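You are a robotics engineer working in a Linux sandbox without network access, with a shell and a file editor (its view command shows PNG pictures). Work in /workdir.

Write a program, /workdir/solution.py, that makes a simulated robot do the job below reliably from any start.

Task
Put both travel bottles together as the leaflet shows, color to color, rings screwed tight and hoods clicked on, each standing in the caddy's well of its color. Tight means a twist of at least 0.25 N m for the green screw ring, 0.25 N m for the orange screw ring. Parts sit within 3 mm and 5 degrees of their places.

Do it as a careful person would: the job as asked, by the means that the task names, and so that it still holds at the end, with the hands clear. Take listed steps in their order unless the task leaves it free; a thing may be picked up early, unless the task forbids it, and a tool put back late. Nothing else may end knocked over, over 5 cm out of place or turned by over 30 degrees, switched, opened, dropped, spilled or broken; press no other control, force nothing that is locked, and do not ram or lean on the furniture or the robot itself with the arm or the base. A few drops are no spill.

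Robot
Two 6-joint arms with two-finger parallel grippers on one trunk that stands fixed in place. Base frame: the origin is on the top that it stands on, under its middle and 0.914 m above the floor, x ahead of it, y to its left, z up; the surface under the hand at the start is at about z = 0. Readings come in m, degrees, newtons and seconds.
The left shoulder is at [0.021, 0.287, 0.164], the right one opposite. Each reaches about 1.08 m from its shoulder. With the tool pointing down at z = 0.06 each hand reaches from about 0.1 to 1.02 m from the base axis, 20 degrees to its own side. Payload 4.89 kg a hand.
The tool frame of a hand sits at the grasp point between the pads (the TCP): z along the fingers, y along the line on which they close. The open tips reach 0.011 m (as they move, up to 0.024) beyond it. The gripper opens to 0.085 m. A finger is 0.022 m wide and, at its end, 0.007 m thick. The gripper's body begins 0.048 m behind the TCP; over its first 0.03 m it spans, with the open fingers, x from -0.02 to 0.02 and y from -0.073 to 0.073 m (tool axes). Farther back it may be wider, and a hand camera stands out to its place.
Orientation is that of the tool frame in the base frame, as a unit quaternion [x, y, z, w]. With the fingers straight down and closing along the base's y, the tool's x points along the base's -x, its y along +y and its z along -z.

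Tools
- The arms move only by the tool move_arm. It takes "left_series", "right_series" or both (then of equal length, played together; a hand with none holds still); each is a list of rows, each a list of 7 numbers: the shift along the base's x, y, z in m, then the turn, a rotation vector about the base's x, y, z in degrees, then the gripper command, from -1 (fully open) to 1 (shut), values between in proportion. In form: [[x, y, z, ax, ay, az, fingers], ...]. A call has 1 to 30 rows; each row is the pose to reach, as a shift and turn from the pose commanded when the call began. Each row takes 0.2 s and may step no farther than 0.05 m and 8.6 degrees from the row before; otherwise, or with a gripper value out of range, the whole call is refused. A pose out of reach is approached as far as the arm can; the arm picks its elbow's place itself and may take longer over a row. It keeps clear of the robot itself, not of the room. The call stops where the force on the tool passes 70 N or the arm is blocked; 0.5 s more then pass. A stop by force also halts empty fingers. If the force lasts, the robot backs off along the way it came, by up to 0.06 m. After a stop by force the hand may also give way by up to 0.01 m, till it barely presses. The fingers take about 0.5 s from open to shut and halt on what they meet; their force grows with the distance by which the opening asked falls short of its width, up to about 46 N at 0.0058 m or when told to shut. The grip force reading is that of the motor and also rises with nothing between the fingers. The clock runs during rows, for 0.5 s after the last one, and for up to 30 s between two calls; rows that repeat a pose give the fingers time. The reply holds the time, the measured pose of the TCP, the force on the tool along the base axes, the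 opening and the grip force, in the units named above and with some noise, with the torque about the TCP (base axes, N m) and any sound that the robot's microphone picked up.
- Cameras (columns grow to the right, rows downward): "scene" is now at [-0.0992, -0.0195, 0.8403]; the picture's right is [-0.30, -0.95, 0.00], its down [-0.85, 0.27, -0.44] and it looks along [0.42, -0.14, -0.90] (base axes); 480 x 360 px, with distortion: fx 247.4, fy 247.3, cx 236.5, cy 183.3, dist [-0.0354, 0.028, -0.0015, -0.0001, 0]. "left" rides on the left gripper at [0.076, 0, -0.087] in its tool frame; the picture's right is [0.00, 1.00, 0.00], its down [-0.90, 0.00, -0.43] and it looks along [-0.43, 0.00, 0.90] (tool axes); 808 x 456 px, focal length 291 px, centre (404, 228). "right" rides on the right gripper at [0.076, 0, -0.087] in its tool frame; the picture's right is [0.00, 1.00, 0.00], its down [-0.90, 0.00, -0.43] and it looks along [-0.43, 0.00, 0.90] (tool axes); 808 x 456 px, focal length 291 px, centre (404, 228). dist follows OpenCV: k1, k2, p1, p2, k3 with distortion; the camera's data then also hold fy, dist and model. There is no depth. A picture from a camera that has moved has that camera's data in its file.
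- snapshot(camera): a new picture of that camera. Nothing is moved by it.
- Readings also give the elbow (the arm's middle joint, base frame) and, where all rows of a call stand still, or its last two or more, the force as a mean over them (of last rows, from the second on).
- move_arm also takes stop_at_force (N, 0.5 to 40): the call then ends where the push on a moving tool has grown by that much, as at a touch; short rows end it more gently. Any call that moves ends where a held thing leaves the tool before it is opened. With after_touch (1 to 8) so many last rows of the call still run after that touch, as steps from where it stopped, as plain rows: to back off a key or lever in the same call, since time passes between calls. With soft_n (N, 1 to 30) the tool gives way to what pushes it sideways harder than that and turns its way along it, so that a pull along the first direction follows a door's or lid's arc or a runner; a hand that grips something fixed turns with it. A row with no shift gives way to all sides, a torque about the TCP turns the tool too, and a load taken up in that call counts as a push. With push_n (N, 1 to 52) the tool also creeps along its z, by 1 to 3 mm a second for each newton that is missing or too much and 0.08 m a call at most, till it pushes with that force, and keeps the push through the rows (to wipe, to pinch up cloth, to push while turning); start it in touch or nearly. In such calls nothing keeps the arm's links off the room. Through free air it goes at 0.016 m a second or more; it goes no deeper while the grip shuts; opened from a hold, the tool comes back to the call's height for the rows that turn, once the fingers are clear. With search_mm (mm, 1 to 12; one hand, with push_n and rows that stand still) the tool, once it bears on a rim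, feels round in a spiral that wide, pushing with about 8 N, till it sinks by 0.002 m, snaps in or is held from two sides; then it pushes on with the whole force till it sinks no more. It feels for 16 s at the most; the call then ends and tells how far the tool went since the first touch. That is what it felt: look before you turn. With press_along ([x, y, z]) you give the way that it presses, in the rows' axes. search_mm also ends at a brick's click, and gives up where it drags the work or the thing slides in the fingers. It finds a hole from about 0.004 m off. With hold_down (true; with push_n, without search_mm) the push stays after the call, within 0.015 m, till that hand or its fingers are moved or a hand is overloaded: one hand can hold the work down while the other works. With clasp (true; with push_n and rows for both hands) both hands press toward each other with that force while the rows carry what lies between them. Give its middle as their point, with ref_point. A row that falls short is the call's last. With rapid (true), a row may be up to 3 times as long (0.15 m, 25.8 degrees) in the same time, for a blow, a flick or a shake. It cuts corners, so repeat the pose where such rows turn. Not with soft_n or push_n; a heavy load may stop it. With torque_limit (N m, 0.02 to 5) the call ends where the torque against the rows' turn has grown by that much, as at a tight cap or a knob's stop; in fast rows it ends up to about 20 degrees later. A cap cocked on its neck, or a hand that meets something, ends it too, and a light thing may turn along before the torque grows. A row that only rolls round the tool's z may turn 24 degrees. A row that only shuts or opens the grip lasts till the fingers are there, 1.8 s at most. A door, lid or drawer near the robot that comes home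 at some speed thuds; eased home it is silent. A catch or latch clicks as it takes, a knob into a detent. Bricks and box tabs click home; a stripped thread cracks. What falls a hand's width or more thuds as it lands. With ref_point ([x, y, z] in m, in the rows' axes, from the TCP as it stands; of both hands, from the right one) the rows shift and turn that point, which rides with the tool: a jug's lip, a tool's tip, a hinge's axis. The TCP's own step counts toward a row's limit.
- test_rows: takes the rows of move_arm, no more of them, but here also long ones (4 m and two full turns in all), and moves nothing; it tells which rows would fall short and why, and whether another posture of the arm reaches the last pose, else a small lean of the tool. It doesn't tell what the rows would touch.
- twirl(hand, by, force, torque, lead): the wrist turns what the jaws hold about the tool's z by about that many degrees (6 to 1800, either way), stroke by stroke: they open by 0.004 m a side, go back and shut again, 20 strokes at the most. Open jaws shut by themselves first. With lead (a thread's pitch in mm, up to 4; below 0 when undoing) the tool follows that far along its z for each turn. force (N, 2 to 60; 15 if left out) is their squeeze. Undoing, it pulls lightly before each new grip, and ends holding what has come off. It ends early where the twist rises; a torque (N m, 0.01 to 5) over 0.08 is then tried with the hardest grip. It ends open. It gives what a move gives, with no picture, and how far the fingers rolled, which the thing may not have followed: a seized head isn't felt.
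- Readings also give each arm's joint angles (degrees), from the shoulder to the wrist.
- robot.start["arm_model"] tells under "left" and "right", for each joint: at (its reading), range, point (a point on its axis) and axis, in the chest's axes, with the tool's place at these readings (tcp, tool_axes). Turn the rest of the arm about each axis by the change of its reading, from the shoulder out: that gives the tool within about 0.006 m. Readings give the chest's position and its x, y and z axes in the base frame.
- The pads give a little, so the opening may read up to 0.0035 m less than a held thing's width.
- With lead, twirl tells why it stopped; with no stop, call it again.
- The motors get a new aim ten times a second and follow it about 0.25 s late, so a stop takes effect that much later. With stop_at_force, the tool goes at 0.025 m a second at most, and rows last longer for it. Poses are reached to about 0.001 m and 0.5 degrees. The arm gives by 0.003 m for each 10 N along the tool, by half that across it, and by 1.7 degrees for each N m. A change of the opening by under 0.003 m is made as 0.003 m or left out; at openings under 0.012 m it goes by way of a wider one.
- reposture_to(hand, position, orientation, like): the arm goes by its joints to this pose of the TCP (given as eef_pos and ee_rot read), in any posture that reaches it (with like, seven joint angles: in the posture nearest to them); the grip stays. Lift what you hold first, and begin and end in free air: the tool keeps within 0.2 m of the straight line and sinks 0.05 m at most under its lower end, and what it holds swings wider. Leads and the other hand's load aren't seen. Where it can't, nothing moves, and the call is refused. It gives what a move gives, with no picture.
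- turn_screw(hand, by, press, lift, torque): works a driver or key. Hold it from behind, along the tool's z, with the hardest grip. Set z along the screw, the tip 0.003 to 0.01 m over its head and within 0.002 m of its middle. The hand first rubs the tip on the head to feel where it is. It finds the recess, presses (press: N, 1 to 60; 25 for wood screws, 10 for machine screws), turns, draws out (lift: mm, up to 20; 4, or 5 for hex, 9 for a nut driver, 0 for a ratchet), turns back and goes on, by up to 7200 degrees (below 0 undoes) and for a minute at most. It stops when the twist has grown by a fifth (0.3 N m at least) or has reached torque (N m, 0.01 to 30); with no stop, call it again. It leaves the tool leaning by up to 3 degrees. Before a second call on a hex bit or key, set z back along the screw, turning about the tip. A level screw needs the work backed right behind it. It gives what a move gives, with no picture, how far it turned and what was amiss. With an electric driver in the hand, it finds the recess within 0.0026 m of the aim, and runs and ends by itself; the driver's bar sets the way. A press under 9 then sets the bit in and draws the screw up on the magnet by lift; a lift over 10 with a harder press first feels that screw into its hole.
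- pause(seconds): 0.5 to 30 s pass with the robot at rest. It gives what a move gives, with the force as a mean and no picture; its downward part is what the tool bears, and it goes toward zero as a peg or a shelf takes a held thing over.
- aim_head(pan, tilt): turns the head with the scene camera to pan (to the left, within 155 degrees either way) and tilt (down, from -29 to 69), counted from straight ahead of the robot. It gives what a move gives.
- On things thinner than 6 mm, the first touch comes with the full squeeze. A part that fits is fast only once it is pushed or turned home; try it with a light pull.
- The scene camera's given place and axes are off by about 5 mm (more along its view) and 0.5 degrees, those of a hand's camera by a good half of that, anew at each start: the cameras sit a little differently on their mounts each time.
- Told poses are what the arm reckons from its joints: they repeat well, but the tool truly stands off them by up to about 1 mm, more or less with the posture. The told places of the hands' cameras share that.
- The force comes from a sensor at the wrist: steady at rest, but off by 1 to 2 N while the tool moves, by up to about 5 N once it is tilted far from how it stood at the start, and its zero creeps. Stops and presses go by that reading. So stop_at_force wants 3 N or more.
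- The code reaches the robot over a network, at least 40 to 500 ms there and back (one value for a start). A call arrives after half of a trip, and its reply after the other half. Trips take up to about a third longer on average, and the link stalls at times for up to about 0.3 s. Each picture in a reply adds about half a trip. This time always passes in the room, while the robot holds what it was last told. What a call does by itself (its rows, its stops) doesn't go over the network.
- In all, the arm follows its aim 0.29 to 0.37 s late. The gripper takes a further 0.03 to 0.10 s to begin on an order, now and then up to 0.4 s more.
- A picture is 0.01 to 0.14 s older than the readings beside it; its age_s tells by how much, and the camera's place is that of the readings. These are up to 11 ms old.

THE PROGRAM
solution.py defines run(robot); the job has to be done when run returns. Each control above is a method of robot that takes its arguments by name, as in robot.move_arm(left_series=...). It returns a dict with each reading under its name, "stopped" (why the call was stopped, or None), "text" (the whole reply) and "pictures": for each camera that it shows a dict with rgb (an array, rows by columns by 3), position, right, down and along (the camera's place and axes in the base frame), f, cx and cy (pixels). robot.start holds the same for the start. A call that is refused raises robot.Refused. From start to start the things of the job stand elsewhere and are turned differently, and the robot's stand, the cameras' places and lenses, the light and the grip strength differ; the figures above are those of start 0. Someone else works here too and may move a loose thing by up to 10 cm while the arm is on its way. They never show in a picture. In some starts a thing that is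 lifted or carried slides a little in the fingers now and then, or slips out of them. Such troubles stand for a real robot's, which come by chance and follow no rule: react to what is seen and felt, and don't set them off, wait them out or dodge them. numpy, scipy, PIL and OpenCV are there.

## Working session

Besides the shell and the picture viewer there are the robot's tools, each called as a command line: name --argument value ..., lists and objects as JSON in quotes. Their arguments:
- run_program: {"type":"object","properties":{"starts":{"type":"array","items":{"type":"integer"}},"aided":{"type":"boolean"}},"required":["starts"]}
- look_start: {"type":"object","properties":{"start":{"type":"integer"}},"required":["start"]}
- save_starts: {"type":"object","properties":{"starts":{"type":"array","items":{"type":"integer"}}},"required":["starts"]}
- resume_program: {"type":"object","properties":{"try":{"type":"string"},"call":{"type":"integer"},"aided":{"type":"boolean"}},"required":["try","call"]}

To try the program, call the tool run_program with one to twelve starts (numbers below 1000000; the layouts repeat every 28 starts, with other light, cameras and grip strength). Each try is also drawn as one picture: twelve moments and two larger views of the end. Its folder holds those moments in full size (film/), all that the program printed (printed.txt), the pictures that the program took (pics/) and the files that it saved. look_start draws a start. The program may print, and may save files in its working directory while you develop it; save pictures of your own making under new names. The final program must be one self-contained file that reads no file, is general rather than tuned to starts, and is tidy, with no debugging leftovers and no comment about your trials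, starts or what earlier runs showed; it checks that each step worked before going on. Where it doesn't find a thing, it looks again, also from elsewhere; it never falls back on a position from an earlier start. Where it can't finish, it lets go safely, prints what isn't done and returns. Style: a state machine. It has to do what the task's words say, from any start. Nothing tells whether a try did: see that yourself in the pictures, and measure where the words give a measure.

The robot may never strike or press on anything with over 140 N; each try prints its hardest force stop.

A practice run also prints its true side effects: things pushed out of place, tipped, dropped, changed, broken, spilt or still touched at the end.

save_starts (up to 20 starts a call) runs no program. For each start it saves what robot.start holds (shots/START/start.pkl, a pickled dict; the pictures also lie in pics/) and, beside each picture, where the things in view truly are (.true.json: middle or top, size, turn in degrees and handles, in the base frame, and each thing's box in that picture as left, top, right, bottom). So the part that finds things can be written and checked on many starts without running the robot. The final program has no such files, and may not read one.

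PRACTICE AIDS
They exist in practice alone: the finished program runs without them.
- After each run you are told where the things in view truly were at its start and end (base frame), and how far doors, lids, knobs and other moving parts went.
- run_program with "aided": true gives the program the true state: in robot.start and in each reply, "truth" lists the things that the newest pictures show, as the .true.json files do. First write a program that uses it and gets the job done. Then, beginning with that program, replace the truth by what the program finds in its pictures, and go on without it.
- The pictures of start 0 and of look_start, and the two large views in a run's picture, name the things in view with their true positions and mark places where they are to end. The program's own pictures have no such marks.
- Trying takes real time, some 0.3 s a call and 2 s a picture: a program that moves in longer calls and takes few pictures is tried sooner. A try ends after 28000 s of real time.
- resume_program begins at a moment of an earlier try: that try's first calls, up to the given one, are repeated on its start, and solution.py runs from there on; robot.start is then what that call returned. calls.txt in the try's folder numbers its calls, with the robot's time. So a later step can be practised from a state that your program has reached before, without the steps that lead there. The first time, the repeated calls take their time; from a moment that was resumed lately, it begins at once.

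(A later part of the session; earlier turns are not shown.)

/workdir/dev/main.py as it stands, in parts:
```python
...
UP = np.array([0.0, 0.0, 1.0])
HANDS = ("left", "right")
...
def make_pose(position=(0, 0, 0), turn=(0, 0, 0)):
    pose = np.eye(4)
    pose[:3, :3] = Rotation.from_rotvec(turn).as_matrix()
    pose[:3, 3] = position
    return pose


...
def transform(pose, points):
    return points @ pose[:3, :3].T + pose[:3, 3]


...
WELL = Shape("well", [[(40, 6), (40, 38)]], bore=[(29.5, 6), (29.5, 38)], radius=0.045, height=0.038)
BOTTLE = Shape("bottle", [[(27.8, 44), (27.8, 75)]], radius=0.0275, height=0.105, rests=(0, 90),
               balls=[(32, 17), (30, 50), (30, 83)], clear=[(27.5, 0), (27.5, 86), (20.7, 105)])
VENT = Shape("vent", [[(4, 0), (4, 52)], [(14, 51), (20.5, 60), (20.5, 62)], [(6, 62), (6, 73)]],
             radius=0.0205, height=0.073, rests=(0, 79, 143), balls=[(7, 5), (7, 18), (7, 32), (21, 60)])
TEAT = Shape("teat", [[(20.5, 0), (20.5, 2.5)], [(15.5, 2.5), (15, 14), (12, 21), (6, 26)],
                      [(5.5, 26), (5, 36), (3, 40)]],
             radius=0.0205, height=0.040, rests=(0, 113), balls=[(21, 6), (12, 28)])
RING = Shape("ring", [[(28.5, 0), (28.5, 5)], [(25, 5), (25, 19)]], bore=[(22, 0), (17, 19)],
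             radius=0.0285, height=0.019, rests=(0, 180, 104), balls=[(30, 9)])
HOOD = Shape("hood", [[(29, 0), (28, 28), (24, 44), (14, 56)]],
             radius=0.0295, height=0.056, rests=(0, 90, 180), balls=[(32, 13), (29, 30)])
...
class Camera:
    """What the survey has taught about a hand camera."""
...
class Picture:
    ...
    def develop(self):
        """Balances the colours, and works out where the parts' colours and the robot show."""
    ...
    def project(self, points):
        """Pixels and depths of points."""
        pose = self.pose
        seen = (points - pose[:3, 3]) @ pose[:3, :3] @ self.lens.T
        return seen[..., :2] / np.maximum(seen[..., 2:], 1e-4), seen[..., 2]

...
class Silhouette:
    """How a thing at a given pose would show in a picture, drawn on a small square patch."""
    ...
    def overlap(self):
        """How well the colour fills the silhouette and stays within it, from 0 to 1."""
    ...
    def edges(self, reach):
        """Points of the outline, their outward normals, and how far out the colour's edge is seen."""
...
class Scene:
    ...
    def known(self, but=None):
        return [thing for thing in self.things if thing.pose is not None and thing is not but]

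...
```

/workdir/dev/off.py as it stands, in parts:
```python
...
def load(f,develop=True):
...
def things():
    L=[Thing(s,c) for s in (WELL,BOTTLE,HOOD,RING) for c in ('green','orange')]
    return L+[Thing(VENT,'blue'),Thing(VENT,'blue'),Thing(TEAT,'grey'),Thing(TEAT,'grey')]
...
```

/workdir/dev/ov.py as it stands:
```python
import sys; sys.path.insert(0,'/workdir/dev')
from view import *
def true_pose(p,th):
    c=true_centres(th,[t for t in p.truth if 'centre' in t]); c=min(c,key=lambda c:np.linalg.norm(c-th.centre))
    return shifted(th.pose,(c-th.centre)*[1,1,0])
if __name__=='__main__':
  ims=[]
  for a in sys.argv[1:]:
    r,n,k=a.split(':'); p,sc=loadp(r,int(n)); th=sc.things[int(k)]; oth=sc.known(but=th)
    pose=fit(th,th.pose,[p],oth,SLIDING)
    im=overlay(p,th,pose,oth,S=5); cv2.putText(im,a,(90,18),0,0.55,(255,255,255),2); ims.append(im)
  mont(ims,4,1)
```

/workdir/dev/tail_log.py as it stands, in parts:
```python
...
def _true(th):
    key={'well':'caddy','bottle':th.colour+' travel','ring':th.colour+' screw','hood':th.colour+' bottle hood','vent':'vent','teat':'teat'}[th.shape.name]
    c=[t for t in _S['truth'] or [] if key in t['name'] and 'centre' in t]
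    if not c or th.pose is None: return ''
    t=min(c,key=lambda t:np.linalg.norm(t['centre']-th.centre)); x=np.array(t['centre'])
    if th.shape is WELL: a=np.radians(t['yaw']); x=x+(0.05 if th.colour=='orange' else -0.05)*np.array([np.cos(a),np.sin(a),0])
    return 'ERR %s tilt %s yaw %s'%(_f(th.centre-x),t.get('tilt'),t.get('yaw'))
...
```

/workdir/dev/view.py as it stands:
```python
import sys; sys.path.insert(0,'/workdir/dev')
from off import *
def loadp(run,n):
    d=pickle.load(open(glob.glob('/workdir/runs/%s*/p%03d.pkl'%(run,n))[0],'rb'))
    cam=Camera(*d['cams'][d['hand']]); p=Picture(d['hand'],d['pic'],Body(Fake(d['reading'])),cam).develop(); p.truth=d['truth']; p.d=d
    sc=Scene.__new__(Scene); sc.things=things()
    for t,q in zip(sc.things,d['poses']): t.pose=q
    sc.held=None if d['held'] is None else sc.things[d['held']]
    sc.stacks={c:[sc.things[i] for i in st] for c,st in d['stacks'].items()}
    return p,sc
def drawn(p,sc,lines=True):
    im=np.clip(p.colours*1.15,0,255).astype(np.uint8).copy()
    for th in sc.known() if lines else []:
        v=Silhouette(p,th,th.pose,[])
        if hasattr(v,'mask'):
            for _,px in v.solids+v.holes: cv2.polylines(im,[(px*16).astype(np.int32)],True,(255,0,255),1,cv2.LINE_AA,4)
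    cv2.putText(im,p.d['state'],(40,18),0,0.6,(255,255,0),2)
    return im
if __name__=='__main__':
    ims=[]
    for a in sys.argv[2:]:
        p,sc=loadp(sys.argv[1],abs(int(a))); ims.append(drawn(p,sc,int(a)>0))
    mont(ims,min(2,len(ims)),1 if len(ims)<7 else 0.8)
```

```bash
cd /workdir && for s in 1 3 6 7 9 19; do echo "=== $s"; grep -n -B7 -A4 "TROUBLE" runs/022_start$s/log.txt | cut -c1-260 | head -48; done
```

```text
=== 1
36-   #47 t98 l n1 [-0.1 -0.0 -0.0] {'stop_at_force': 6.0} -> 170.2 49.2 75.0 F -0.3 -0.4 0.5 Tz 0.00 w 80.4 g 0 q6 23
37-   #48 t100 l n2 [0.0 0.0 0.0]  -> 170.2 49.2 75.2 F -0.4 -0.7 0.5 Tz 0.00 w 53.1 g 18 q6 23
38-   #49 t102 l n6 [-0.1 -0.1 79.9]  -> 169.9 49.2 154.7 F -0.7 -0.4 -1.0 Tz -0.02 w 53.1 g 19 q6 23
39-   pic 21 #50
40-   fit green bottle dof 5 ok score 0.58 -> 0.66 moved 0.4 -0.0 -2.3 tilt 1.3 ERR 0.1 -0.9 -2.3 tilt 0 yaw -76.0
41-CARRY #50 real 168
42-   #51 t103 l n10 [291.0 129.6 6.4]  -> 281.0 67.7 159.9 F -0.4 -0.5 0.0 Tz 0.01 w 50.1 g 0 q6 24 stopped in row 4 (left hand): the held thing left the tool; the commanded pose is now the measured one
43:TROUBLE the left arm was stopped on its way: stopped in row 4 (left hand): the held thing left the tool; the commanded pose is now the measured one
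44-RECOVER #51 real 171
45-   pic 22 #52
46-   fit green bottle dof 5 FAILED score -1.00 -> -1.00 moved 0.0 0.0 0.0 tilt 0.1 ERR 116.8 74.5 109.2 tilt 90 yaw -41.0
47-   #53 t105 l n2 [0.0 0.0 0.0]  -> 280.8 68.0 159.6 F -0.5 -0.3 0.1 Tz 0.00 w 66.0 g 0 q6 24
--
62-CHOOSE #73 real 218
63-APPROACH #73 real 220
64-   green bottle 156.0 -15.2 27.5 tilt 90 right lean 45 park -18.0 cost 3.1
65-   #74 t148 l n20 [-201.2 278.6 18.9]  -> 461.5 462.8 389.2 F -0.2 1.0 -0.9 Tz 0.10 w 66.0 g 0 q6 -14
66-   #75 t152 r n16 [-289.8 465.8 -275.4]  -> 171.2 3.0 113.6 F -0.7 -1.0 0.0 Tz 0.03 w 80.1 g 0 q6 4
67-   pic 31 #76
68-   fit green bottle dof 3 ok score 0.91 -> 0.91 moved -1.5 0.1 0.0 tilt 90.0 ERR -9.5 -8.1 -0.5 tilt 90 yaw -41.0
69:TROUBLE the green bottle is not where it was
70-RECOVER #76 real 232
71-   #77 t154 r n2 [0.0 0.0 0.0]  -> 171.6 3.0 113.7 F -0.9 -1.2 0.0 Tz 0.03 w 85.2 g 0 q6 4
72-CHOOSE #77 real 233
73-SEARCH #77 real 233
--
107-   #108 t215 l n4 [-0.0 0.1 -6.1] {'stop_at_force': 6.0} -> 383.3 114.1 83.5 F -0.6 -0.7 0.4 Tz -0.01 w 54.0 g 19 q6 -38
108-   #109 t217 l n2 [0.0 0.0 0.0]  -> 383.3 114.1 83.5 F -0.7 -0.9 -0.4 Tz -0.03 w 71.1 g 0 q6 -38
109-   #110 t219 l n6 [0.0 0.1 80.0]  -> 383.1 114.3 163.6 F -0.1 -0.9 -0.8 Tz -0.03 w 71.1 g 0 q6 -38
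110-VERIFY #110 real 320
111-   pic 44 #111
112-   fit orange bottle dof 2 FAILED score 0.09 -> 0.09 moved 0.0 0.0 0.0 tilt 0.0 ERR 0.6 0.2 -0.5 tilt 0 yaw 68.0
113-CHOOSE #111 real 321
114:TROUBLE I find no clear grasp for a bottle
115-RECOVER #111 real 322
116-   #112 t221 l n2 [0.0 0.0 0.0]  -> 383.0 114.2 163.4 F -0.1 -0.9 -0.8 Tz -0.03 w 85.2 g 0 q6 -38
117-CHOOSE #112 real 323
118:TROUBLE I find no clear grasp for a bottle
119-RECOVER #112 real 324
120-   #113 t222 l n2 [0.0 0.0 0.0]  -> 383.0 114.2 163.4 F 0.2 -0.6 -1.2 Tz -0.02 w 85.2 g 0 q6 -38
121-CHOOSE #113 real 325
122:TROUBLE I find no clear grasp for a bottle
123-RECOVER #113 real 326
124-   #114 t224 l n2 [0.0 0.0 0.0]  -> 383.0 114.2 163.4 F 0.0 -0.7 -0.9 Tz -0.03 w 85.2 g 0 q6 -38
125-CHOOSE #114 real 327
126:TROUBLE I find no clear grasp for a bottle
127-RECOVER #114 real 327
128-   #115 t226 l n2 [0.0 0.0 0.0]  -> 383.0 114.2 163.4 F -0.1 -0.6 -1.0 Tz -0.03 w 85.2 g 0 q6 -38
=== 3
22-   #38 t72 l n13 [345.0 -368.0 13.2]  -> 668.5 208.2 379.4 F 0.1 1.1 -0.4 Tz 0.00 w 85.2 g 0 q6 -144
23-CHOOSE #39 real 134
24-APPROACH #39 real 140
25-   green bottle 229.5 -79.8 52.5 tilt 0 left lean 0 park -18.0 cost 0.5
26-   #40 t83 l n14 [-438.9 -288.3 -224.6]  -> 229.1 -79.6 154.4 F 0.3 0.4 -0.5 Tz 0.01 w 80.4 g 0 q6 -14
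27-   pic 19 #41
28-   fit green bottle dof 2 FAILED score -1.00 -> -1.00 moved 0.0 0.0 0.0 tilt 0.0 ERR -47.5 -55.8 -0.5 tilt 0 yaw -147.0
29:TROUBLE the green bottle is not where it was
30-RECOVER #41 real 150
31-   #42 t85 l n2 [0.0 0.0 0.0]  -> 229.4 -79.7 154.6 F 0.3 0.5 -0.8 Tz 0.00 w 85.2 g 0 q6 -13
32-CHOOSE #42 real 151
33-SEARCH #42 real 151
=== 6
221-   #155 t291 r n1 [-0.9 0.0 0.1]  -> 253.6 -354.9 98.7 F -1.6 -1.0 0.8 Tz 0.01 w 78.4 g 0 q6 -28
222-   #156 t295 r n16 [-34.7 -20.0 -69.2] {'stop_at_force': 6.0} -> 218.9 -375.1 29.3 F -1.2 -1.1 1.8 Tz -0.03 w 78.4 g 0 q6 -33
223-   pic 50 #157
224-   fit green ring dof 2 ok score 0.77 -> 0.77 moved -0.2 -0.9 0.0 tilt 0.0 ERR -0.2 -0.9 -0.5 tilt 0 yaw 108.0
225-   #158 t296 r n1 [-0.0 0.1 0.1] {'stop_at_force': 6.0} -> 218.9 -375.1 29.5 F -1.2 -1.1 1.7 Tz -0.02 w 78.4 g 0 q6 -33
226-   #159 t298 r n2 [0.0 0.0 0.0]  -> 219.0 -375.1 29.6 F -1.1 -1.0 1.5 Tz -0.02 w 49.2 g 17 q6 -33
227-   #160 t299 r n6 [34.6 20.1 69.4]  -> 244.7 -360.0 81.5 F -1.4 -1.4 1.3 Tz -0.04 w 44.8 g 0 q6 -29 stopped in row 5 (right hand): the held thing left the tool; the commanded pose is now the measured one
228:TROUBLE the right hand was stopped on its way out: stopped in row 5 (right hand): the held thing left the tool; the commanded pose is now the measured one
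229-RECOVER #160 real 455
230-   pic 51 #161
231-   fit green ring dof 5 FAILED score 0.13 -> 0.13 moved 0.0 0.0 0.0 tilt 0.2 ERR 7.8 15.0 51.4 tilt 0 yaw 106.0
232-   #162 t301 r n2 [0.0 0.0 0.0]  -> 244.7 -360.1 81.2 F -1.7 -1.3 1.3 Tz -0.04 w 61.6 g 0 q6 -29
=== 7
198-   #144 t302 l n1 [0.0 -0.1 0.0] {'stop_at_force': 6.0} -> 54.0 263.9 30.5 F 0.2 0.4 -0.9 Tz 0.08 w 60.0 g 0 q6 -30
199-   #145 t304 l n2 [0.0 0.0 0.0]  -> 54.0 263.8 30.7 F 0.0 0.2 -0.2 Tz 0.07 w 28.7 g 3 q6 -30
200-   #146 t306 l n6 [-6.9 -39.5 69.2]  -> 47.0 223.8 99.4 F 0.3 0.4 -1.0 Tz 0.09 w 28.7 g 2 q6 -26
201-   pic 46 #147
202-   fit grey teat dof 5 ok score 0.97 -> 0.98 moved 0.0 0.8 -2.1 tilt 2.1 ERR -0.0 -0.2 -2.4 tilt 0 yaw 180.0
203-CARRY #147 real 447
204-   #148 t310 l n10 [189.8 -233.4 124.0]  -> 237.3 -9.8 223.2 F 0.3 0.5 -1.4 Tz 0.09 w 28.4 g 2 q6 -28 stopped in row 10 (left hand): the held thing left the tool; the commanded pose is now the measured one
205:TROUBLE the left arm was stopped on its way: stopped in row 10 (left hand): the held thing left the tool; the commanded pose is now the measured one
206-RECOVER #148 real 453
207-   pic 47 #149
208-   fit grey teat dof 5 ok score 0.87 -> 0.82 moved -0.4 3.2 6.7 tilt 1.5 ERR -0.0 2.7 7.1 tilt 1 yaw -167.0
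209-CHOOSE #149 real 455
--
402-   #288 t608 r n2 [0.0 0.0 0.0]  -> 220.3 -99.5 222.6 F -0.1 0.2 0.0 Tz 0.00 w 84.7 g 0 q6 1
403-   pic 70 #289
404-CHOOSE #289 real 1074
405-APPROACH #289 real 1075
406-   orange hood 278.1 -252.4 28.0 tilt 0 left lean 0 park -18.0 cost 0.6
407-   #290 t614 r n12 [241.5 -362.6 166.1]  -> 461.6 -462.8 389.1 F -1.1 -1.8 -1.1 Tz -0.07 w 84.7 g 0 q6 -14
408-   #291 t618 l n19 [-183.4 -714.9 -131.3]  -> 290.0 -243.3 259.4 F -0.2 -0.3 -0.4 Tz 0.01 w 82.4 g 0 q6 -68 left hand out of reach, approached as far as the arm can: row 19 (row 19: the arm would meet the other arm; short by 0.015 m and 2.0 degrees)
409:TROUBLE the left arm fell short of a pose
410-RECOVER #291 real 1085
411-   #292 t620 l n2 [0.0 0.0 0.0]  -> 289.8 -243.4 259.4 F -0.2 -0.2 -0.5 Tz 0.01 w 85.3 g 0 q6 -68
412-CHOOSE #292 real 1087
413-APPROACH #292 real 1088
=== 9
186-   grey teat 560.2 -182.5 20.0 tilt 0 left lean 15 park -18.0 cost 1.5
187-   #136 t272 l n9 [304.1 -160.9 -114.1]  -> 540.0 -170.4 107.3 F 0.0 0.6 -0.8 Tz 0.02 w 60.1 g 0 q6 11
188-   pic 44 #137
189-   fit grey teat dof 2 ok score 0.97 -> 0.97 moved 0.3 -0.2 0.0 tilt 0.0 ERR -0.5 -1.6 0.0 tilt 0 yaw 88.0
190-GRASP #137 real 406
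191-   #138 t273 l n1 [0.8 1.4 0.0]  -> 541.1 -169.5 107.6 F -0.3 0.9 -0.9 Tz 0.01 w 60.1 g 0 q6 11
192-   #139 t278 l n17 [17.9 -10.3 -77.3] {'stop_at_force': 6.0} -> 553.2 -189.3 79.2 F 0.0 1.0 -0.9 Tz -0.02 w 60.1 g 0 q6 11 stopped in row 14 (left hand): the arm was blocked (forearm on something outside); the commanded pose is now the measured one
193:TROUBLE the hand met something on its way to the grey teat
194-RECOVER #139 real 412
195-   #140 t279 l n2 [0.0 0.0 0.0]  -> 553.1 -189.4 79.3 F 0.0 1.5 -0.8 Tz -0.04 w 76.0 g 0 q6 11
196-   #141 t281 l n3 [-12.3 20.0 28.2]  -> 540.9 -169.5 107.3 F 0.0 0.4 -0.9 Tz 0.01 w 76.4 g 0 q6 11
197-CHOOSE #141 real 415
--
202-   #147 t294 l n9 [-320.7 -173.9 -11.4]  -> 309.0 -9.8 345.8 F -0.7 -1.9 0.9 Tz -0.12 w 76.0 g 0 q6 16
203-   #149 t297 l n10 [29.1 212.5 -16.2]  -> 338.1 202.7 329.8 F 0.1 -1.8 0.3 Tz 0.02 w 76.0 g 0 q6 -57
204-   #151 t301 l n12 [-67.2 -38.7 30.5]  -> 271.3 163.6 359.6 F -0.2 0.1 -0.5 Tz 0.01 w 76.0 g 0 q6 28
205-   #153 t305 l n10 [111.2 188.5 -27.3]  -> 382.3 352.0 333.0 F -0.7 0.8 -0.8 Tz 0.08 w 76.4 g 0 q6 44
206-   #155 t310 l n18 [-50.9 238.2 24.2]  -> 331.1 590.9 356.7 F 0.3 -0.5 0.2 Tz 0.01 w 76.0 g 0 q6 -123
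207-   #157 t314 l n13 [345.3 -368.1 13.2]  -> 676.5 221.6 370.1 F 0.0 -0.2 0.0 Tz 0.03 w 76.0 g 0 q6 -145
208-CHOOSE #158 real 454
209:TROUBLE I find no clear grasp for a teat
210-RECOVER #158 real 455
211-   #159 t317 l n2 [0.0 0.0 0.0]  -> 676.3 222.0 370.1 F -0.3 -0.2 0.2 Tz 0.04 w 85.2 g 0 q6 -145
212-CHOOSE #159 real 457
213:TROUBLE I find no clear grasp for a teat
214-RECOVER #159 real 457
215-   #160 t319 l n2 [0.0 0.0 0.0]  -> 676.3 221.9 370.1 F -0.6 -0.2 0.0 Tz 0.02 w 85.2 g 0 q6 -145
216-CHOOSE #160 real 461
217:TROUBLE I find no clear grasp for a teat
218-RECOVER #160 real 461
219-   #161 t321 l n2 [0.0 0.0 0.0]  -> 676.3 221.9 370.1 F -0.1 -0.4 0.0 Tz 0.03 w 85.2 g 0 q6 -145
220-CHOOSE #161 real 463
221:TROUBLE I find no clear grasp for a teat
222-RECOVER #161 real 463
223-   #162 t322 l n2 [0.0 0.0 0.0]  -> 676.3 221.9 370.1 F -0.6 -0.3 0.3 Tz 0.04 w 85.2 g 0 q6 -145
224-CHOOSE #162 real 464
225:TROUBLE I find no clear grasp for a teat
226-RECOVER #162 real 465
227-   #163 t324 l n2 [0.0 0.0 0.0]  -> 676.3 221.9 370.1 F -0.4 -0.2 0.1 Tz 0.03 w 85.2 g 0 q6 -145
228-CHOOSE #163 real 466
229:TROUBLE I find no clear grasp for a teat
230-GIVE_UP #163 real 467
=== 19
88-   blue vent 120.1 -279.3 36.5 tilt 0 right lean 15 park -18.0 cost 1.9
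89-   #77 t156 r n21 [-277.5 -362.4 4.5]  -> 135.6 -261.2 165.5 F 0.2 0.8 0.0 Tz 0.01 w 35.9 g 0 q6 158
90-   pic 29 #78
91-   fit blue vent dof 2 ok score 0.97 -> 0.97 moved -0.2 -0.0 0.0 tilt 0.0 ERR -0.1 1.7 0.5 tilt 0 yaw 33.0
92-GRASP #78 real 245
93-   #79 t157 r n1 [-0.2 -1.7 0.1]  -> 135.8 -263.2 165.4 F 0.6 0.5 0.0 Tz -0.01 w 35.9 g 0 q6 157
94-   #80 t161 r n16 [-13.5 -15.8 -77.2] {'stop_at_force': 6.0} -> 122.1 -277.9 92.1 F 0.4 0.0 0.1 Tz -0.01 w 35.9 g 0 q6 154 right hand out of reach, approached as far as the arm can: row 16 (row 16: the arm would meet the robot's body; short by 0.003 m and 0
95:TROUBLE the right arm fell short of a pose
96-RECOVER #80 real 250
97-   #81 t162 r n2 [0.0 0.0 0.0]  -> 122.1 -277.8 92.1 F 0.2 0.1 0.1 Tz 0.00 w 52.0 g 0 q6 154
98-   #82 t164 r n6 [13.0 14.8 73.7]  -> 135.4 -263.6 165.4 F 0.1 0.0 -0.1 Tz -0.01 w 52.0 g 0 q6 156
99-CHOOSE #82 real 253
--
406-APPROACH #288 real 986
407-   orange hood 394.2 -288.1 28.0 tilt 0 left lean 0 park -18.0 cost 0.7
408-   #289 t560 r n13 [115.9 -491.7 166.2]  -> 461.3 -462.6 388.9 F 0.5 0.7 0.0 Tz -0.01 w 85.3 g 0 q6 -14
409-   #290 t564 l n20 [-67.3 -750.7 -211.2]  -> 393.9 -288.0 177.5 F 0.8 -1.4 0.0 Tz -0.01 w 81.9 g 0 q6 25
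410-   #291 t565 l n2 [0.1 -0.0 -69.9]  -> 393.7 -288.7 108.0 F 0.1 -0.8 -0.1 Tz 0.00 w 81.9 g 0 q6 25
411-   pic 71 #292
412-   fit orange hood dof 2 FAILED score -1.00 -> -1.00 moved 0.0 0.0 0.0 tilt 0.0 ERR 59.2 -60.1 0.0 tilt 0 yaw 157.0
413:TROUBLE the orange hood is not where it was
414-RECOVER #292 real 998
415-   #293 t567 l n2 [0.0 0.0 0.0]  -> 393.6 -288.6 108.0 F 0.2 -0.6 -0.1 Tz 0.00 w 85.3 g 0 q6 25
416-CHOOSE #293 real 1000
417-SEARCH #293 real 1000
```

```bash
cd /workdir && python3 dev/ov.py 022_start4/:30:8 022_start4/:29:8 022_start4/:40:10 022_start4/:39:10 022_start4/:50:6 022_start4/:49:6 022_start4/:20:2 022_start4/:19:2 2>&1 | tail -3; cat dev/smont.py; cut -c1-190 runs/022_start4/log.txt | grep -v "^   #" | sed -n 150,220p
```

```text
    d=pickle.load(open(glob.glob('/workdir/runs/%s*/p%03d.pkl'%(run,n))[0],'rb'))
                       ~~~~~~~~~~~~~~~~~~~~~~~~~~~~~~~~~~~~~~~~~~~~~~~~^^^
IndexError: list index out of range
import sys,pickle,cv2,numpy as np
def mont(ims,cols,scale=1,out='/workdir/tmp/m.png'):
    H=max(i.shape[0] for i in ims); W=max(i.shape[1] for i in ims)
    c=np.zeros((H*((len(ims)+cols-1)//cols),W*cols,3),np.uint8)
    for k,im in enumerate(ims):
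        if im.ndim==2: im=np.dstack([im]*3)
        c[k//cols*H:k//cols*H+im.shape[0],k%cols*W:k%cols*W+im.shape[1]]=im[:,:,::-1]
        cv2.putText(c,str(k),(k%cols*W+5,k//cols*H+18),0,0.6,(0,255,255),2)
    cv2.imwrite(out,cv2.resize(c,None,fx=scale,fy=scale,interpolation=cv2.INTER_AREA if scale<1 else cv2.INTER_CUBIC))
if __name__=='__main__':
    P=pickle.load(open(sys.argv[1],'rb')); mont([p['pic']['rgb'] for p in P],3,0.66)
   fit orange ring dof 2 ok score 0.70 -> 0.75 moved 0.3 0.9 0.0 tilt 0.0 ERR -0.7 1.9 -0.5 tilt 0 yaw 97.0
CHOOSE #222 real 756
SCREW #222 real 756
   pic 61 #224
   fit orange bottle dof 2 FAILED score 0.17 -> 0.17 moved 0.0 0.0 0.0 tilt 0.0 ERR -1.0 1.0 -0.5 tilt 0 yaw 138.0
   pic 62 #252
CHOOSE #252 real 973
APPROACH #252 real 975
   green hood 272.4 -464.5 28.0 tilt 0 right lean -15 park -18.0 cost 1.2
   pic 63 #256
   fit green hood dof 2 ok score 0.97 -> 0.99 moved 1.0 0.1 0.0 tilt 0.0 ERR 0.4 1.6 0.0 tilt 0 yaw -35.0
GRASP #256 real 986
   pic 64 #259
   fit green hood dof 2 ok score 0.84 -> 0.87 moved 2.1 0.7 0.0 tilt 0.0 ERR 2.1 0.7 0.0 tilt 0 yaw -35.0
   pic 65 #263
   fit green hood dof 5 ok score 0.85 -> 0.89 moved -1.1 0.4 2.6 tilt 11.0 ERR -1.1 0.6 2.5 tilt 0 yaw -35.0
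CARRY #263 real 1004
SEAT #266 real 1019
   pic 66 #267
   fit green hood dof 5 ok score 0.84 -> 0.86 moved -1.3 6.6 -5.9 tilt 9.2 ERR -1.4 6.3 -5.8 tilt 0 yaw 45.0
   fit green bottle dof 2 FAILED score 0.00 -> 0.00 moved 0.0 0.0 0.0 tilt 0.0 ERR -3.0 -1.0 -0.5 tilt 0 yaw 169.0
VERIFY #272 real 1044
   pic 67 #273
   fit green hood dof 2 ok score 0.71 -> 0.73 moved -0.9 2.1 0.0 tilt 0.0 ERR -0.9 2.1 -1.0 tilt 0 yaw 45.0
CHOOSE #273 real 1045
PRESS #273 real 1045
   pic 68 #275
   fit green bottle dof 2 FAILED score 0.16 -> 0.16 moved 0.0 0.0 0.0 tilt 0.0 ERR 0.0 -0.0 -0.5 tilt 0 yaw 169.0
   pic 69 #287
CHOOSE #287 real 1120
APPROACH #287 real 1122
   orange hood 293.3 -268.8 28.0 tilt 0 right lean 0 park -18.0 cost 0.6
   pic 70 #289
   fit orange hood dof 2 ok score 0.96 -> 0.96 moved -0.0 0.9 0.0 tilt 0.0 ERR -0.8 2.0 0.0 tilt 0 yaw -156.0
GRASP #289 real 1127
   pic 71 #292
   fit orange hood dof 2 ok score 0.85 -> 0.88 moved -1.3 1.0 0.0 tilt 0.0 ERR -1.3 0.9 0.0 tilt 0 yaw -156.0
   pic 72 #296
   fit orange hood dof 5 ok score 0.85 -> 0.84 moved -2.1 0.2 2.6 tilt 3.0 ERR -2.9 0.3 2.6 tilt 0 yaw -156.0
CARRY #296 real 1147
SEAT #299 real 1159
   pic 73 #300
   fit orange hood dof 5 ok score 0.80 -> 0.80 moved -2.6 -0.3 2.0 tilt 4.8 ERR -2.7 0.0 2.1 tilt 0 yaw -135.0
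   fit orange bottle dof 2 FAILED score 0.16 -> 0.16 moved 0.0 0.0 0.0 tilt 0.0 ERR -2.0 -0.0 -0.5 tilt 0 yaw 133.0
VERIFY #305 real 1187
   pic 74 #306
   fit orange hood dof 2 ok score 0.77 -> 0.77 moved 0.7 0.3 0.0 tilt 0.0 ERR 1.8 1.3 -1.0 tilt 0 yaw -136.0
CHOOSE #306 real 1189
PRESS #306 real 1189
   pic 75 #308
   fit orange bottle dof 2 FAILED score 0.12 -> 0.12 moved 0.0 0.0 0.0 tilt 0.0 ERR 1.0 1.0 -0.5 tilt 0 yaw 134.0
   pic 76 #318
CHOOSE #318 real 1244
FINISH #318 real 1244
```

```bash
cd /workdir && sed -i "s#glob.glob('/workdir/runs/%s\*/p%03d.pkl'%(run,n))\[0\]#(glob.glob('/workdir/runs/%s/p%03d.pkl'%(run,n))+glob.glob('/workdir/runs/%s*/p%03d.pkl'%(run,n)))[0]#" dev/view.py && python3 dev/ov.py 022_start4:30:8 022_start4:29:8 022_start4:40:10 022_start4:39:10 022_start4:50:6 022_start4:49:6 022_start4:20:2 022_start4:19:2 022_start4:64:4 022_start4:63:4 022_start4:65:4 022_start4:22:0 2>&1 | tail -3
```

```text
(no output)
```

View /workdir/tmp/m.png

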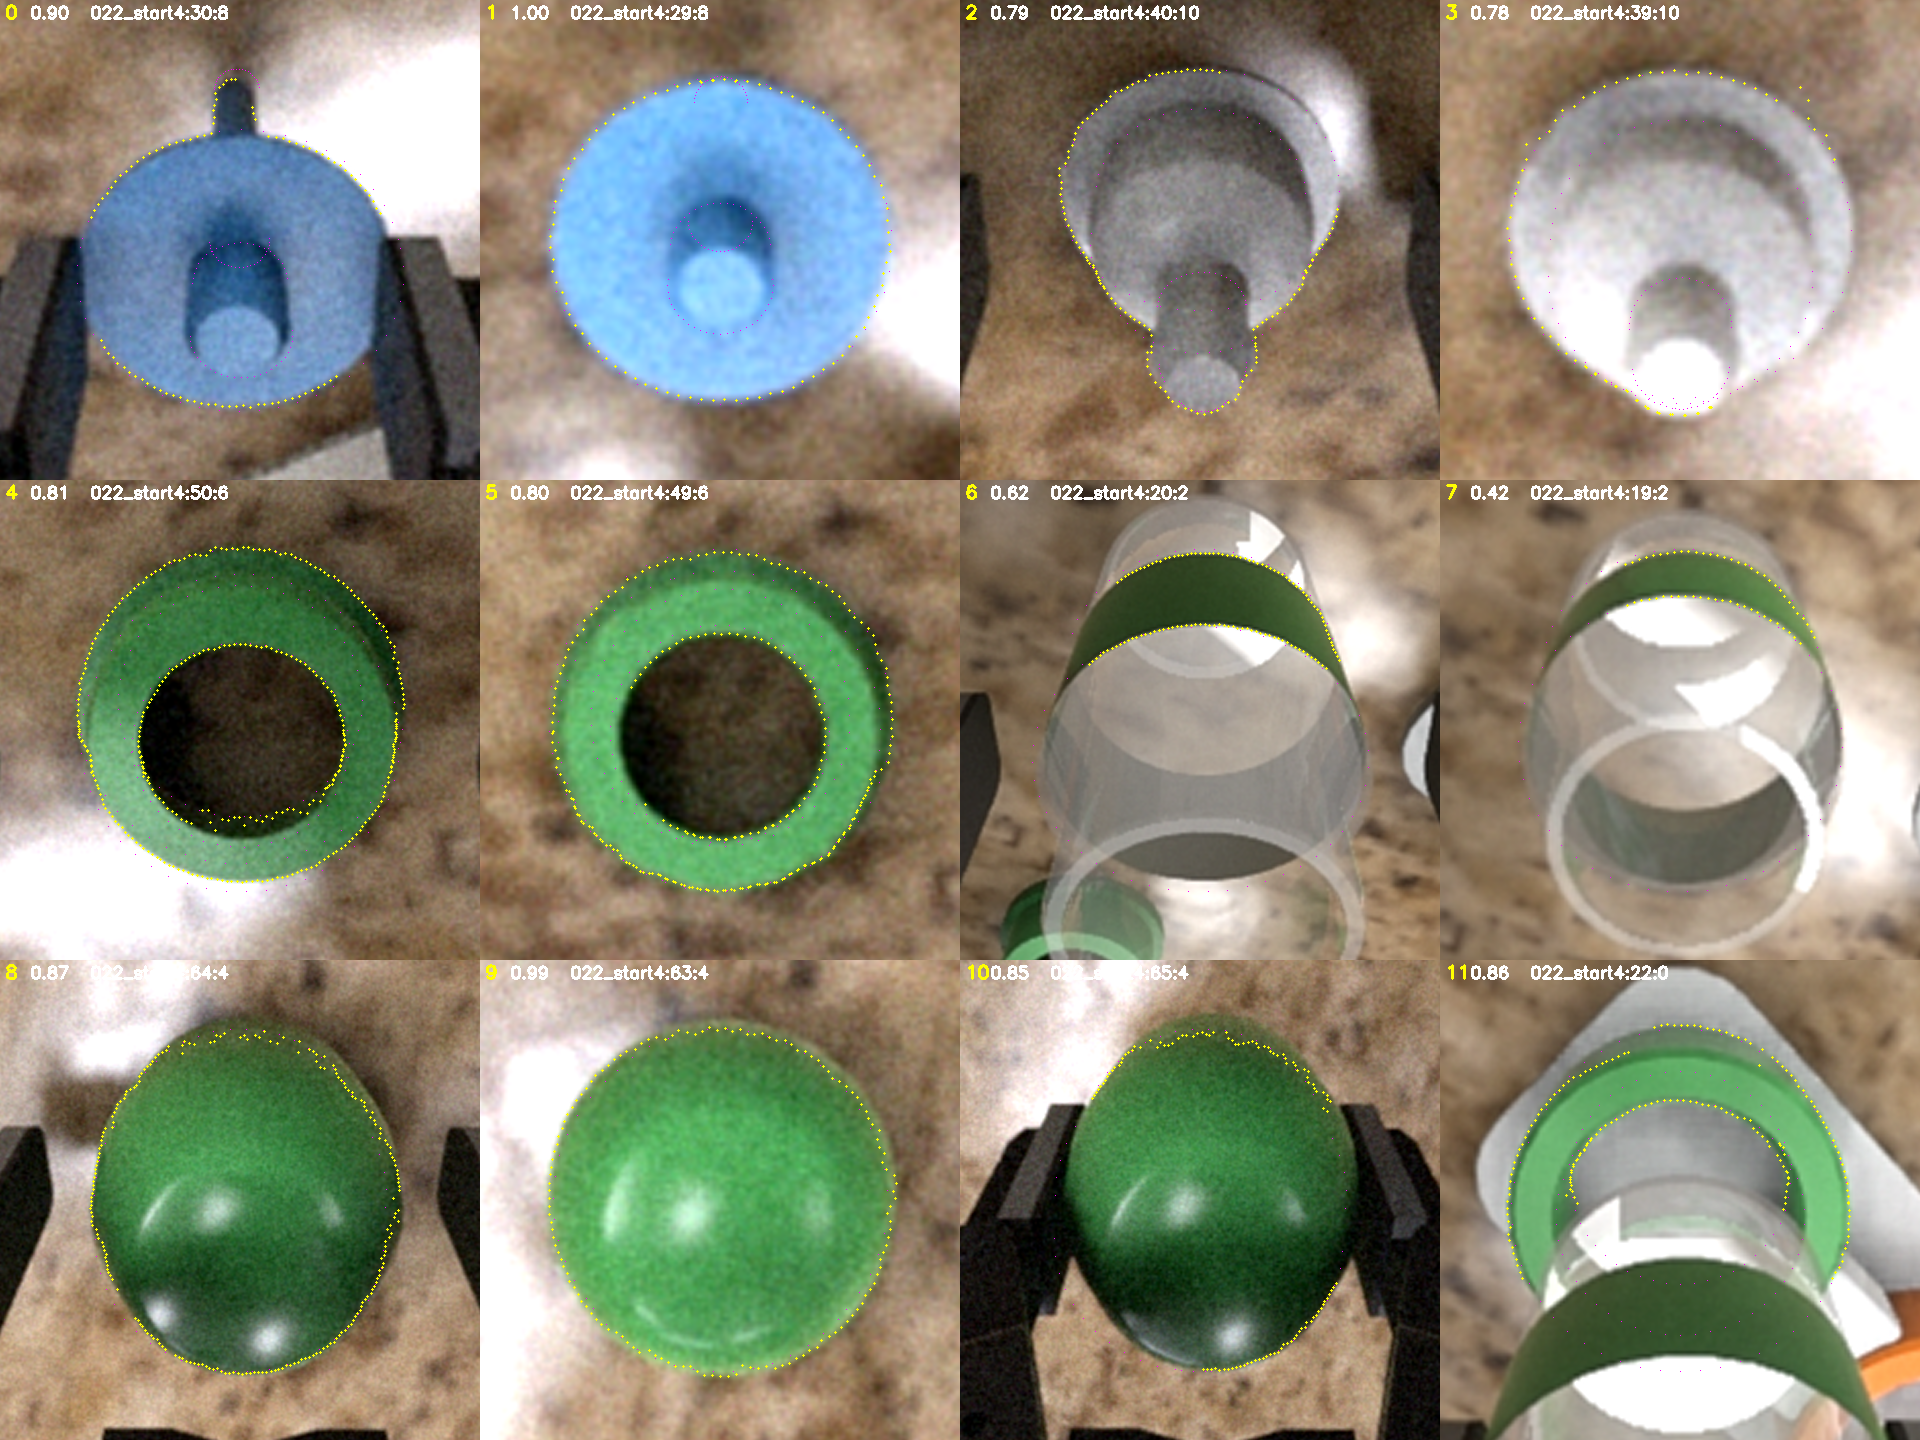

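```bash
cd /workdir && cat > tmp/collect.py <<'EOF'
import sys; sys.path.insert(0,'/workdir/dev')
from view import *
def truth_of(p,th):
    key={'well':'caddy','bottle':th.colour+' travel','ring':th.colour+' screw','hood':th.colour+' bottle hood','vent':'vent','teat':'teat'}[th.shape.name]
    c=[t for t in p.truth or [] if key in t['name'] and 'centre' in t]
    if not c or th.pose is None: return None
    t=min(c,key=lambda t:np.linalg.norm(t['centre']-th.centre)); x=np.array(t['centre'])
    if th.shape is WELL: a=np.radians(t['yaw']); x=x+(0.05 if th.colour=='orange' else -0.05)*np.array([np.cos(a),np.sin(a),0])
    return x,t
if __name__=='__main__':
  OBS=[]
  for run in sorted(glob.glob('/workdir/runs/022_*')):
    run=run.split('/')[-1]; N=len(glob.glob('/workdir/runs/%s/p*.pkl'%run))
    p,sc19=loadp(run,19)
    for n in range(1,N+1):
        p,sc=loadp(run,n)
        if n<19:
            cam=Camera(*loadp(run,19)[0].d['cams'][p.hand]); p.camera=cam; p.develop()
            for a,b in zip(sc.things,sc19.things): a.pose=b.pose
        todo=[]
        for k,th in enumerate(sc.things):
            r=truth_of(p,th)
            if r is None: continue
            x,t=r
            if np.linalg.norm(x-th.centre)>0.008 or (t.get('tilt') or 0)>0: continue
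            z=x[2]-th.shape.height/2
            th.pose=make_pose((x[0],x[1],0 if abs(z)<0.0011 else z)); todo.append(k)
        placed=[t for st in sc.stacks.values() for t in st]
        for k in todo:
            th=sc.things[k]; v=Silhouette(p,th,th.pose,sc.known(but=th))
            if not v.usable: continue
            P,Nn,O=v.edges(0.003)
            if len(P)<10: continue
            OBS.append(dict(run=run,n=n,hand=p.hand,state=p.d['state'],k=k,shape=th.shape.name,colour=th.colour,pose=th.pose,held=th is sc.held,placed=th in placed,cam=p.pose,lens=p.lens,depth=float(v.depth),
                 P=P.astype(np.float32),N=Nn.astype(np.float32),px=(p.project(P)[0]+Nn*O[:,None]).astype(np.float32),score=v.overlap()))
    print(run,len(OBS),flush=True)
  pickle.dump(OBS,open('/workdir/tmp/obs.pkl','wb'))
EOF
time python3 tmp/collect.py
```

```text
022_start0 257
022_start1 569
022_start10 996
022_start12 1434
022_start19 1841
022_start2 2061
022_start3 2545
022_start4 2964
022_start5 3356
022_start6 3777
022_start7 4171
022_start9 4486
real	0m43.141s
user	0m41.728s
sys	0m1.062s
```

```bash
cd /workdir && cat > tmp/reg.py <<'EOF'
import sys; sys.path.insert(0,'/workdir/dev')
from off import *
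import scipy.sparse as sp
from scipy.sparse.linalg import lsqr
OBS=pickle.load(open('/workdir/tmp/obs.pkl','rb'))
SH={s.name:s for s in (WELL,BOTTLE,VENT,TEAT,RING,HOOD)}
names=[]; 
def ix(n):
    if n not in D: D[n]=len(names); names.append(n)
    return D[n]
D={}
def proj(o,P):
    s=(P-o['cam'][:3,3])@o['cam'][:3,:3]@o['lens'].T; return s[:,:2]/s[:,2:]
rows=[];cols=[];vals=[];y=[];w=[];info=[];n=0
for j,o in enumerate(OBS):
    if o['score']<0.5 and o['shape']!='bottle': continue
    if o['shape']=='hood' and o['held']: continue
    if o['shape']=='teat' and o['held']: continue
    if o['depth']>0.3 and o['state']!='survey': continue
    if o['shape'] in('vent','teat','ring','hood') and o['placed'] and o['state']!='verify': continue
    s=SH[o['shape']]; step=max(1,len(o['P'])//60); P=o['P'][::step].astype(float); N=o['N'][::step]; px=o['px'][::step]
    p0=proj(o,P); res=((px-p0)*N).sum(1)
    d=lambda v: ((proj(o,P+1e-4*v)-p0)*N).sum(1)*10   # px per mm
    loc=transform(np.linalg.inv(o['pose']),P)*1000; r=np.hypot(loc[:,0],loc[:,1]); z=loc[:,2]; rad=np.c_[loc[:,:2]/r[:,None],0*r]
    segs=[(f'{s.name} p{a} v{b}',f'{s.name} p{a} v{b+1}',np.array(pc[b],float),np.array(pc[b+1],float)) for a,pc in enumerate(s.pieces) for b in range(len(pc)-1)]
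    segs+=[(f'{s.name} bore{b}',)*2+(np.array(e,float),np.array(e,float)+1e-6) for b,e in enumerate(s.bore or [])]
    rz=np.c_[r,z]; T=[np.clip((rz-a)@(b-a)/((b-a)@(b-a)),0,1) for _,_,a,b in segs]; dist=[np.linalg.norm(rz-a-t[:,None]*(b-a),axis=1) for t,(_,_,a,b) in zip(T,segs)]
    best=np.argmin(dist,0); I=np.arange(len(P))+n; dr=d(rad); dz=d(UP)
    def add(name,v,sel=slice(None)): 
        rows.append(I[sel]); cols.append(np.full(len(I[sel]),ix(name))); vals.append(v[sel])
    for q,(na,nb,a,b) in enumerate(segs):
        sel=best==q
        if sel.any():
            add(na+' r',dr*(1-T[q]),sel); add(nb+' r',dr*T[q],sel); add(na+' z',dz*(1-T[q]),sel); add(nb+' z',dz*T[q],sel)
    C=o['cam']
    for a in range(3):
        t=-d(np.tile(C[:3,a],(len(P),1))); rr=-d(np.cross(C[:3,a],P-C[:3,3]))*1000*np.pi/180
        add(f'cam t{a}',t); add(f'cam r{a}',rr); add(f'@{o["run"]} {o["hand"]} t{a}',t); add(f'@{o["run"]} {o["hand"]} r{a}',rr)
    # rounding of the truth
    key=f'#{o["run"]} {o["k"]} {np.round(o["pose"][:3,3]*1000)}'
    add(key+'x',d(np.array([1.,0,0]))); add(key+'y',d(np.array([0,1.,0])))
    if o['pose'][2,3]!=0: add(key+'z',dz)
    add('bias '+o['colour'],np.ones(len(P)))
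    y.append(res); w.append(np.full(len(P),1.0)); n+=len(P); info+= [j]*len(P)
A=sp.csr_matrix((np.concatenate(vals),(np.concatenate(rows),np.concatenate(cols)))); y=np.concatenate(y); info=np.array(info)
sig=np.array([0.3 if m[0]=='#' else (0.6 if ' t' in m else 0.15) if m[0]=='@' else 3 if m[:3]=='cam' else 1 if m[:4]=='bias' else 1.0 for m in names])
x=np.zeros(len(names))
from scipy.sparse.linalg import spsolve
for it in range(8):
    r=y-A@x; W=0.1/(1+(r/(2.0 if it<2 else 0.6))**2)/0.5**2
    x=spsolve((A.T@sp.diags(W)@A+sp.diags(1/sig**2)).tocsc(),A.T@(W*y))
r=y-A@x; print('rms before',np.median(abs(y)),'after',np.median(abs(r)),len(y))
for m in sorted(names):
    if m[0] not in '#@' and not m.endswith(' z'):
        if m.endswith(' r') and m[:3]!='cam':
            q=m.split(); s=SH[q[0]]; v=s.bore[int(q[1][-1])] if 'bore' in m else s.pieces[int(q[1][1:])][int(q[2][1:])]
            print('%-16s %s -> (%.1f, %.1f)   n %d'%(m[:-2],v,v[0]+x[D[m]],v[1]+x[D[m[:-1]+'z']],(abs(A[:,D[m]].toarray())>0.3).sum()))
        else: print(m,'%.2f'%x[D[m]])
for run in sorted({o['run'] for o in OBS}):
    print(run,*[np.round([x[D[f'@{run} {h} {t}{a}']] for t in 'tr' for a in range(3)],2) for h in HANDS])
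EOF
time python3 tmp/reg.py
```

```text
rms before 0.8579148118474234 after 0.33370893371842847 236670
bias blue 0.08
bias green -0.13
bias grey 0.23
bias orange -0.08
bottle p0 v0     (27.8, 44) -> (27.4, 41.7)   n 27524
bottle p0 v1     (27.8, 75) -> (27.6, 71.9)   n 20179
cam r0 0.02
cam r1 -0.00
cam r2 -0.01
cam t0 0.09
cam t1 0.34
cam t2 0.11
hood p0 v0       (29, 0) -> (29.2, -0.2)   n 15857
hood p0 v1       (28, 28) -> (29.0, 29.5)   n 9375
hood p0 v2       (24, 44) -> (25.0, 44.9)   n 8623
hood p0 v3       (14, 56) -> (17.6, 55.2)   n 2156
ring bore0       (22, 0) -> (21.9, 1.2)   n 4400
ring bore1       (17, 19) -> (16.1, 19.2)   n 7419
ring p0 v0       (28.5, 0) -> (28.2, -0.2)   n 10804
ring p0 v1       (28.5, 5) -> (28.3, 5.3)   n 6636
ring p1 v0       (25, 5) -> (26.2, 5.0)   n 126
ring p1 v1       (25, 19) -> (24.4, 18.8)   n 9999
teat p0 v0       (20.5, 0) -> (20.5, 1.6)   n 8390
teat p0 v1       (20.5, 2.5) -> (20.4, 2.3)   n 8504
teat p1 v0       (15.5, 2.5) -> (16.8, 2.6)   n 67
teat p1 v1       (15, 14) -> (15.3, 14.0)   n 2236
teat p1 v2       (12, 21) -> (12.5, 19.4)   n 2914
teat p1 v3       (6, 26) -> (6.1, 26.2)   n 68
teat p2 v0       (5.5, 26) -> (5.7, 26.0)   n 460
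teat p2 v1       (5, 36) -> (6.0, 35.7)   n 2009
teat p2 v2       (3, 40) -> (3.9, 39.9)   n 1205
vent p0 v0       (4, 0) -> (3.2, 0.6)   n 4865
vent p0 v1       (4, 52) -> (4.0, 52.0)   n 1825
vent p1 v0       (14, 51) -> (13.8, 50.2)   n 1129
vent p1 v1       (20.5, 60) -> (20.5, 59.0)   n 9423
vent p1 v2       (20.5, 62) -> (20.4, 59.8)   n 11712
vent p2 v0       (6, 62) -> (6.0, 62.0)   n 0
vent p2 v1       (6, 73) -> (5.1, 72.3)   n 231
well bore0       (29.5, 6) -> (28.5, 5.7)   n 6343
well bore1       (29.5, 38) -> (28.8, 36.4)   n 6271
well p0 v0       (40, 6) -> (40.1, 4.8)   n 24161
well p0 v1       (40, 38) -> (40.9, 36.2)   n 29264
022_start0 [-0.3  -0.77 -0.03 -0.03  0.04 -0.  ] [ 0.49 -0.3   0.19  0.   -0.02 -0.  ]
022_start1 [ 0.22  0.11 -0.26 -0.05 -0.03 -0.03] [-1.7  -0.13  0.   -0.06  0.1   0.07]
022_start10 [-0.4  -1.28  0.09 -0.08  0.04  0.03] [ 1.35 -0.05  0.1   0.03 -0.1   0.  ]
022_start12 [ 0.25  0.68  0.05  0.06 -0.02  0.03] [-1.24  1.15  0.37  0.1   0.09  0.05]
022_start19 [-0.31 -0.34 -0.25 -0.13 -0.04 -0.02] [-1.68  0.08  0.21 -0.02  0.05  0.03]
022_start2 [ 1.05 -0.66 -0.05 -0.07 -0.06 -0.05] [ 0.41  0.71  0.32  0.03 -0.01 -0.03]
022_start3 [ 1.09 -0.43  0.36 -0.03 -0.09 -0.03] [-0.86  1.36  0.09  0.12  0.06  0.03]
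022_start4 [-0.17  1.   -0.06  0.11  0.01  0.04] [-1.07 -0.27 -0.21 -0.    0.03  0.05]
022_start5 [ 0.12 -2.13 -0.52 -0.17  0.06 -0.1 ] [ 0.76  0.97  0.22  0.09 -0.01 -0.  ]
022_start6 [ 0.48 -1.46 -0.34 -0.13 -0.04 -0.01] [ 0.61  1.23  0.21  0.14 -0.02 -0.03]
022_start7 [ 0.22 -0.97 -0.33 -0.05 -0.01 -0.03] [ 0.29  0.    0.    0.02 -0.04 -0.01]
022_start9 [ 1.09  0.32 -0.15  0.03 -0.06 -0.01] [-0.69  1.2  -0.01  0.08  0.06  0.03]
real	0m5.109s
user	0m4.786s
sys	0m0.469s
```

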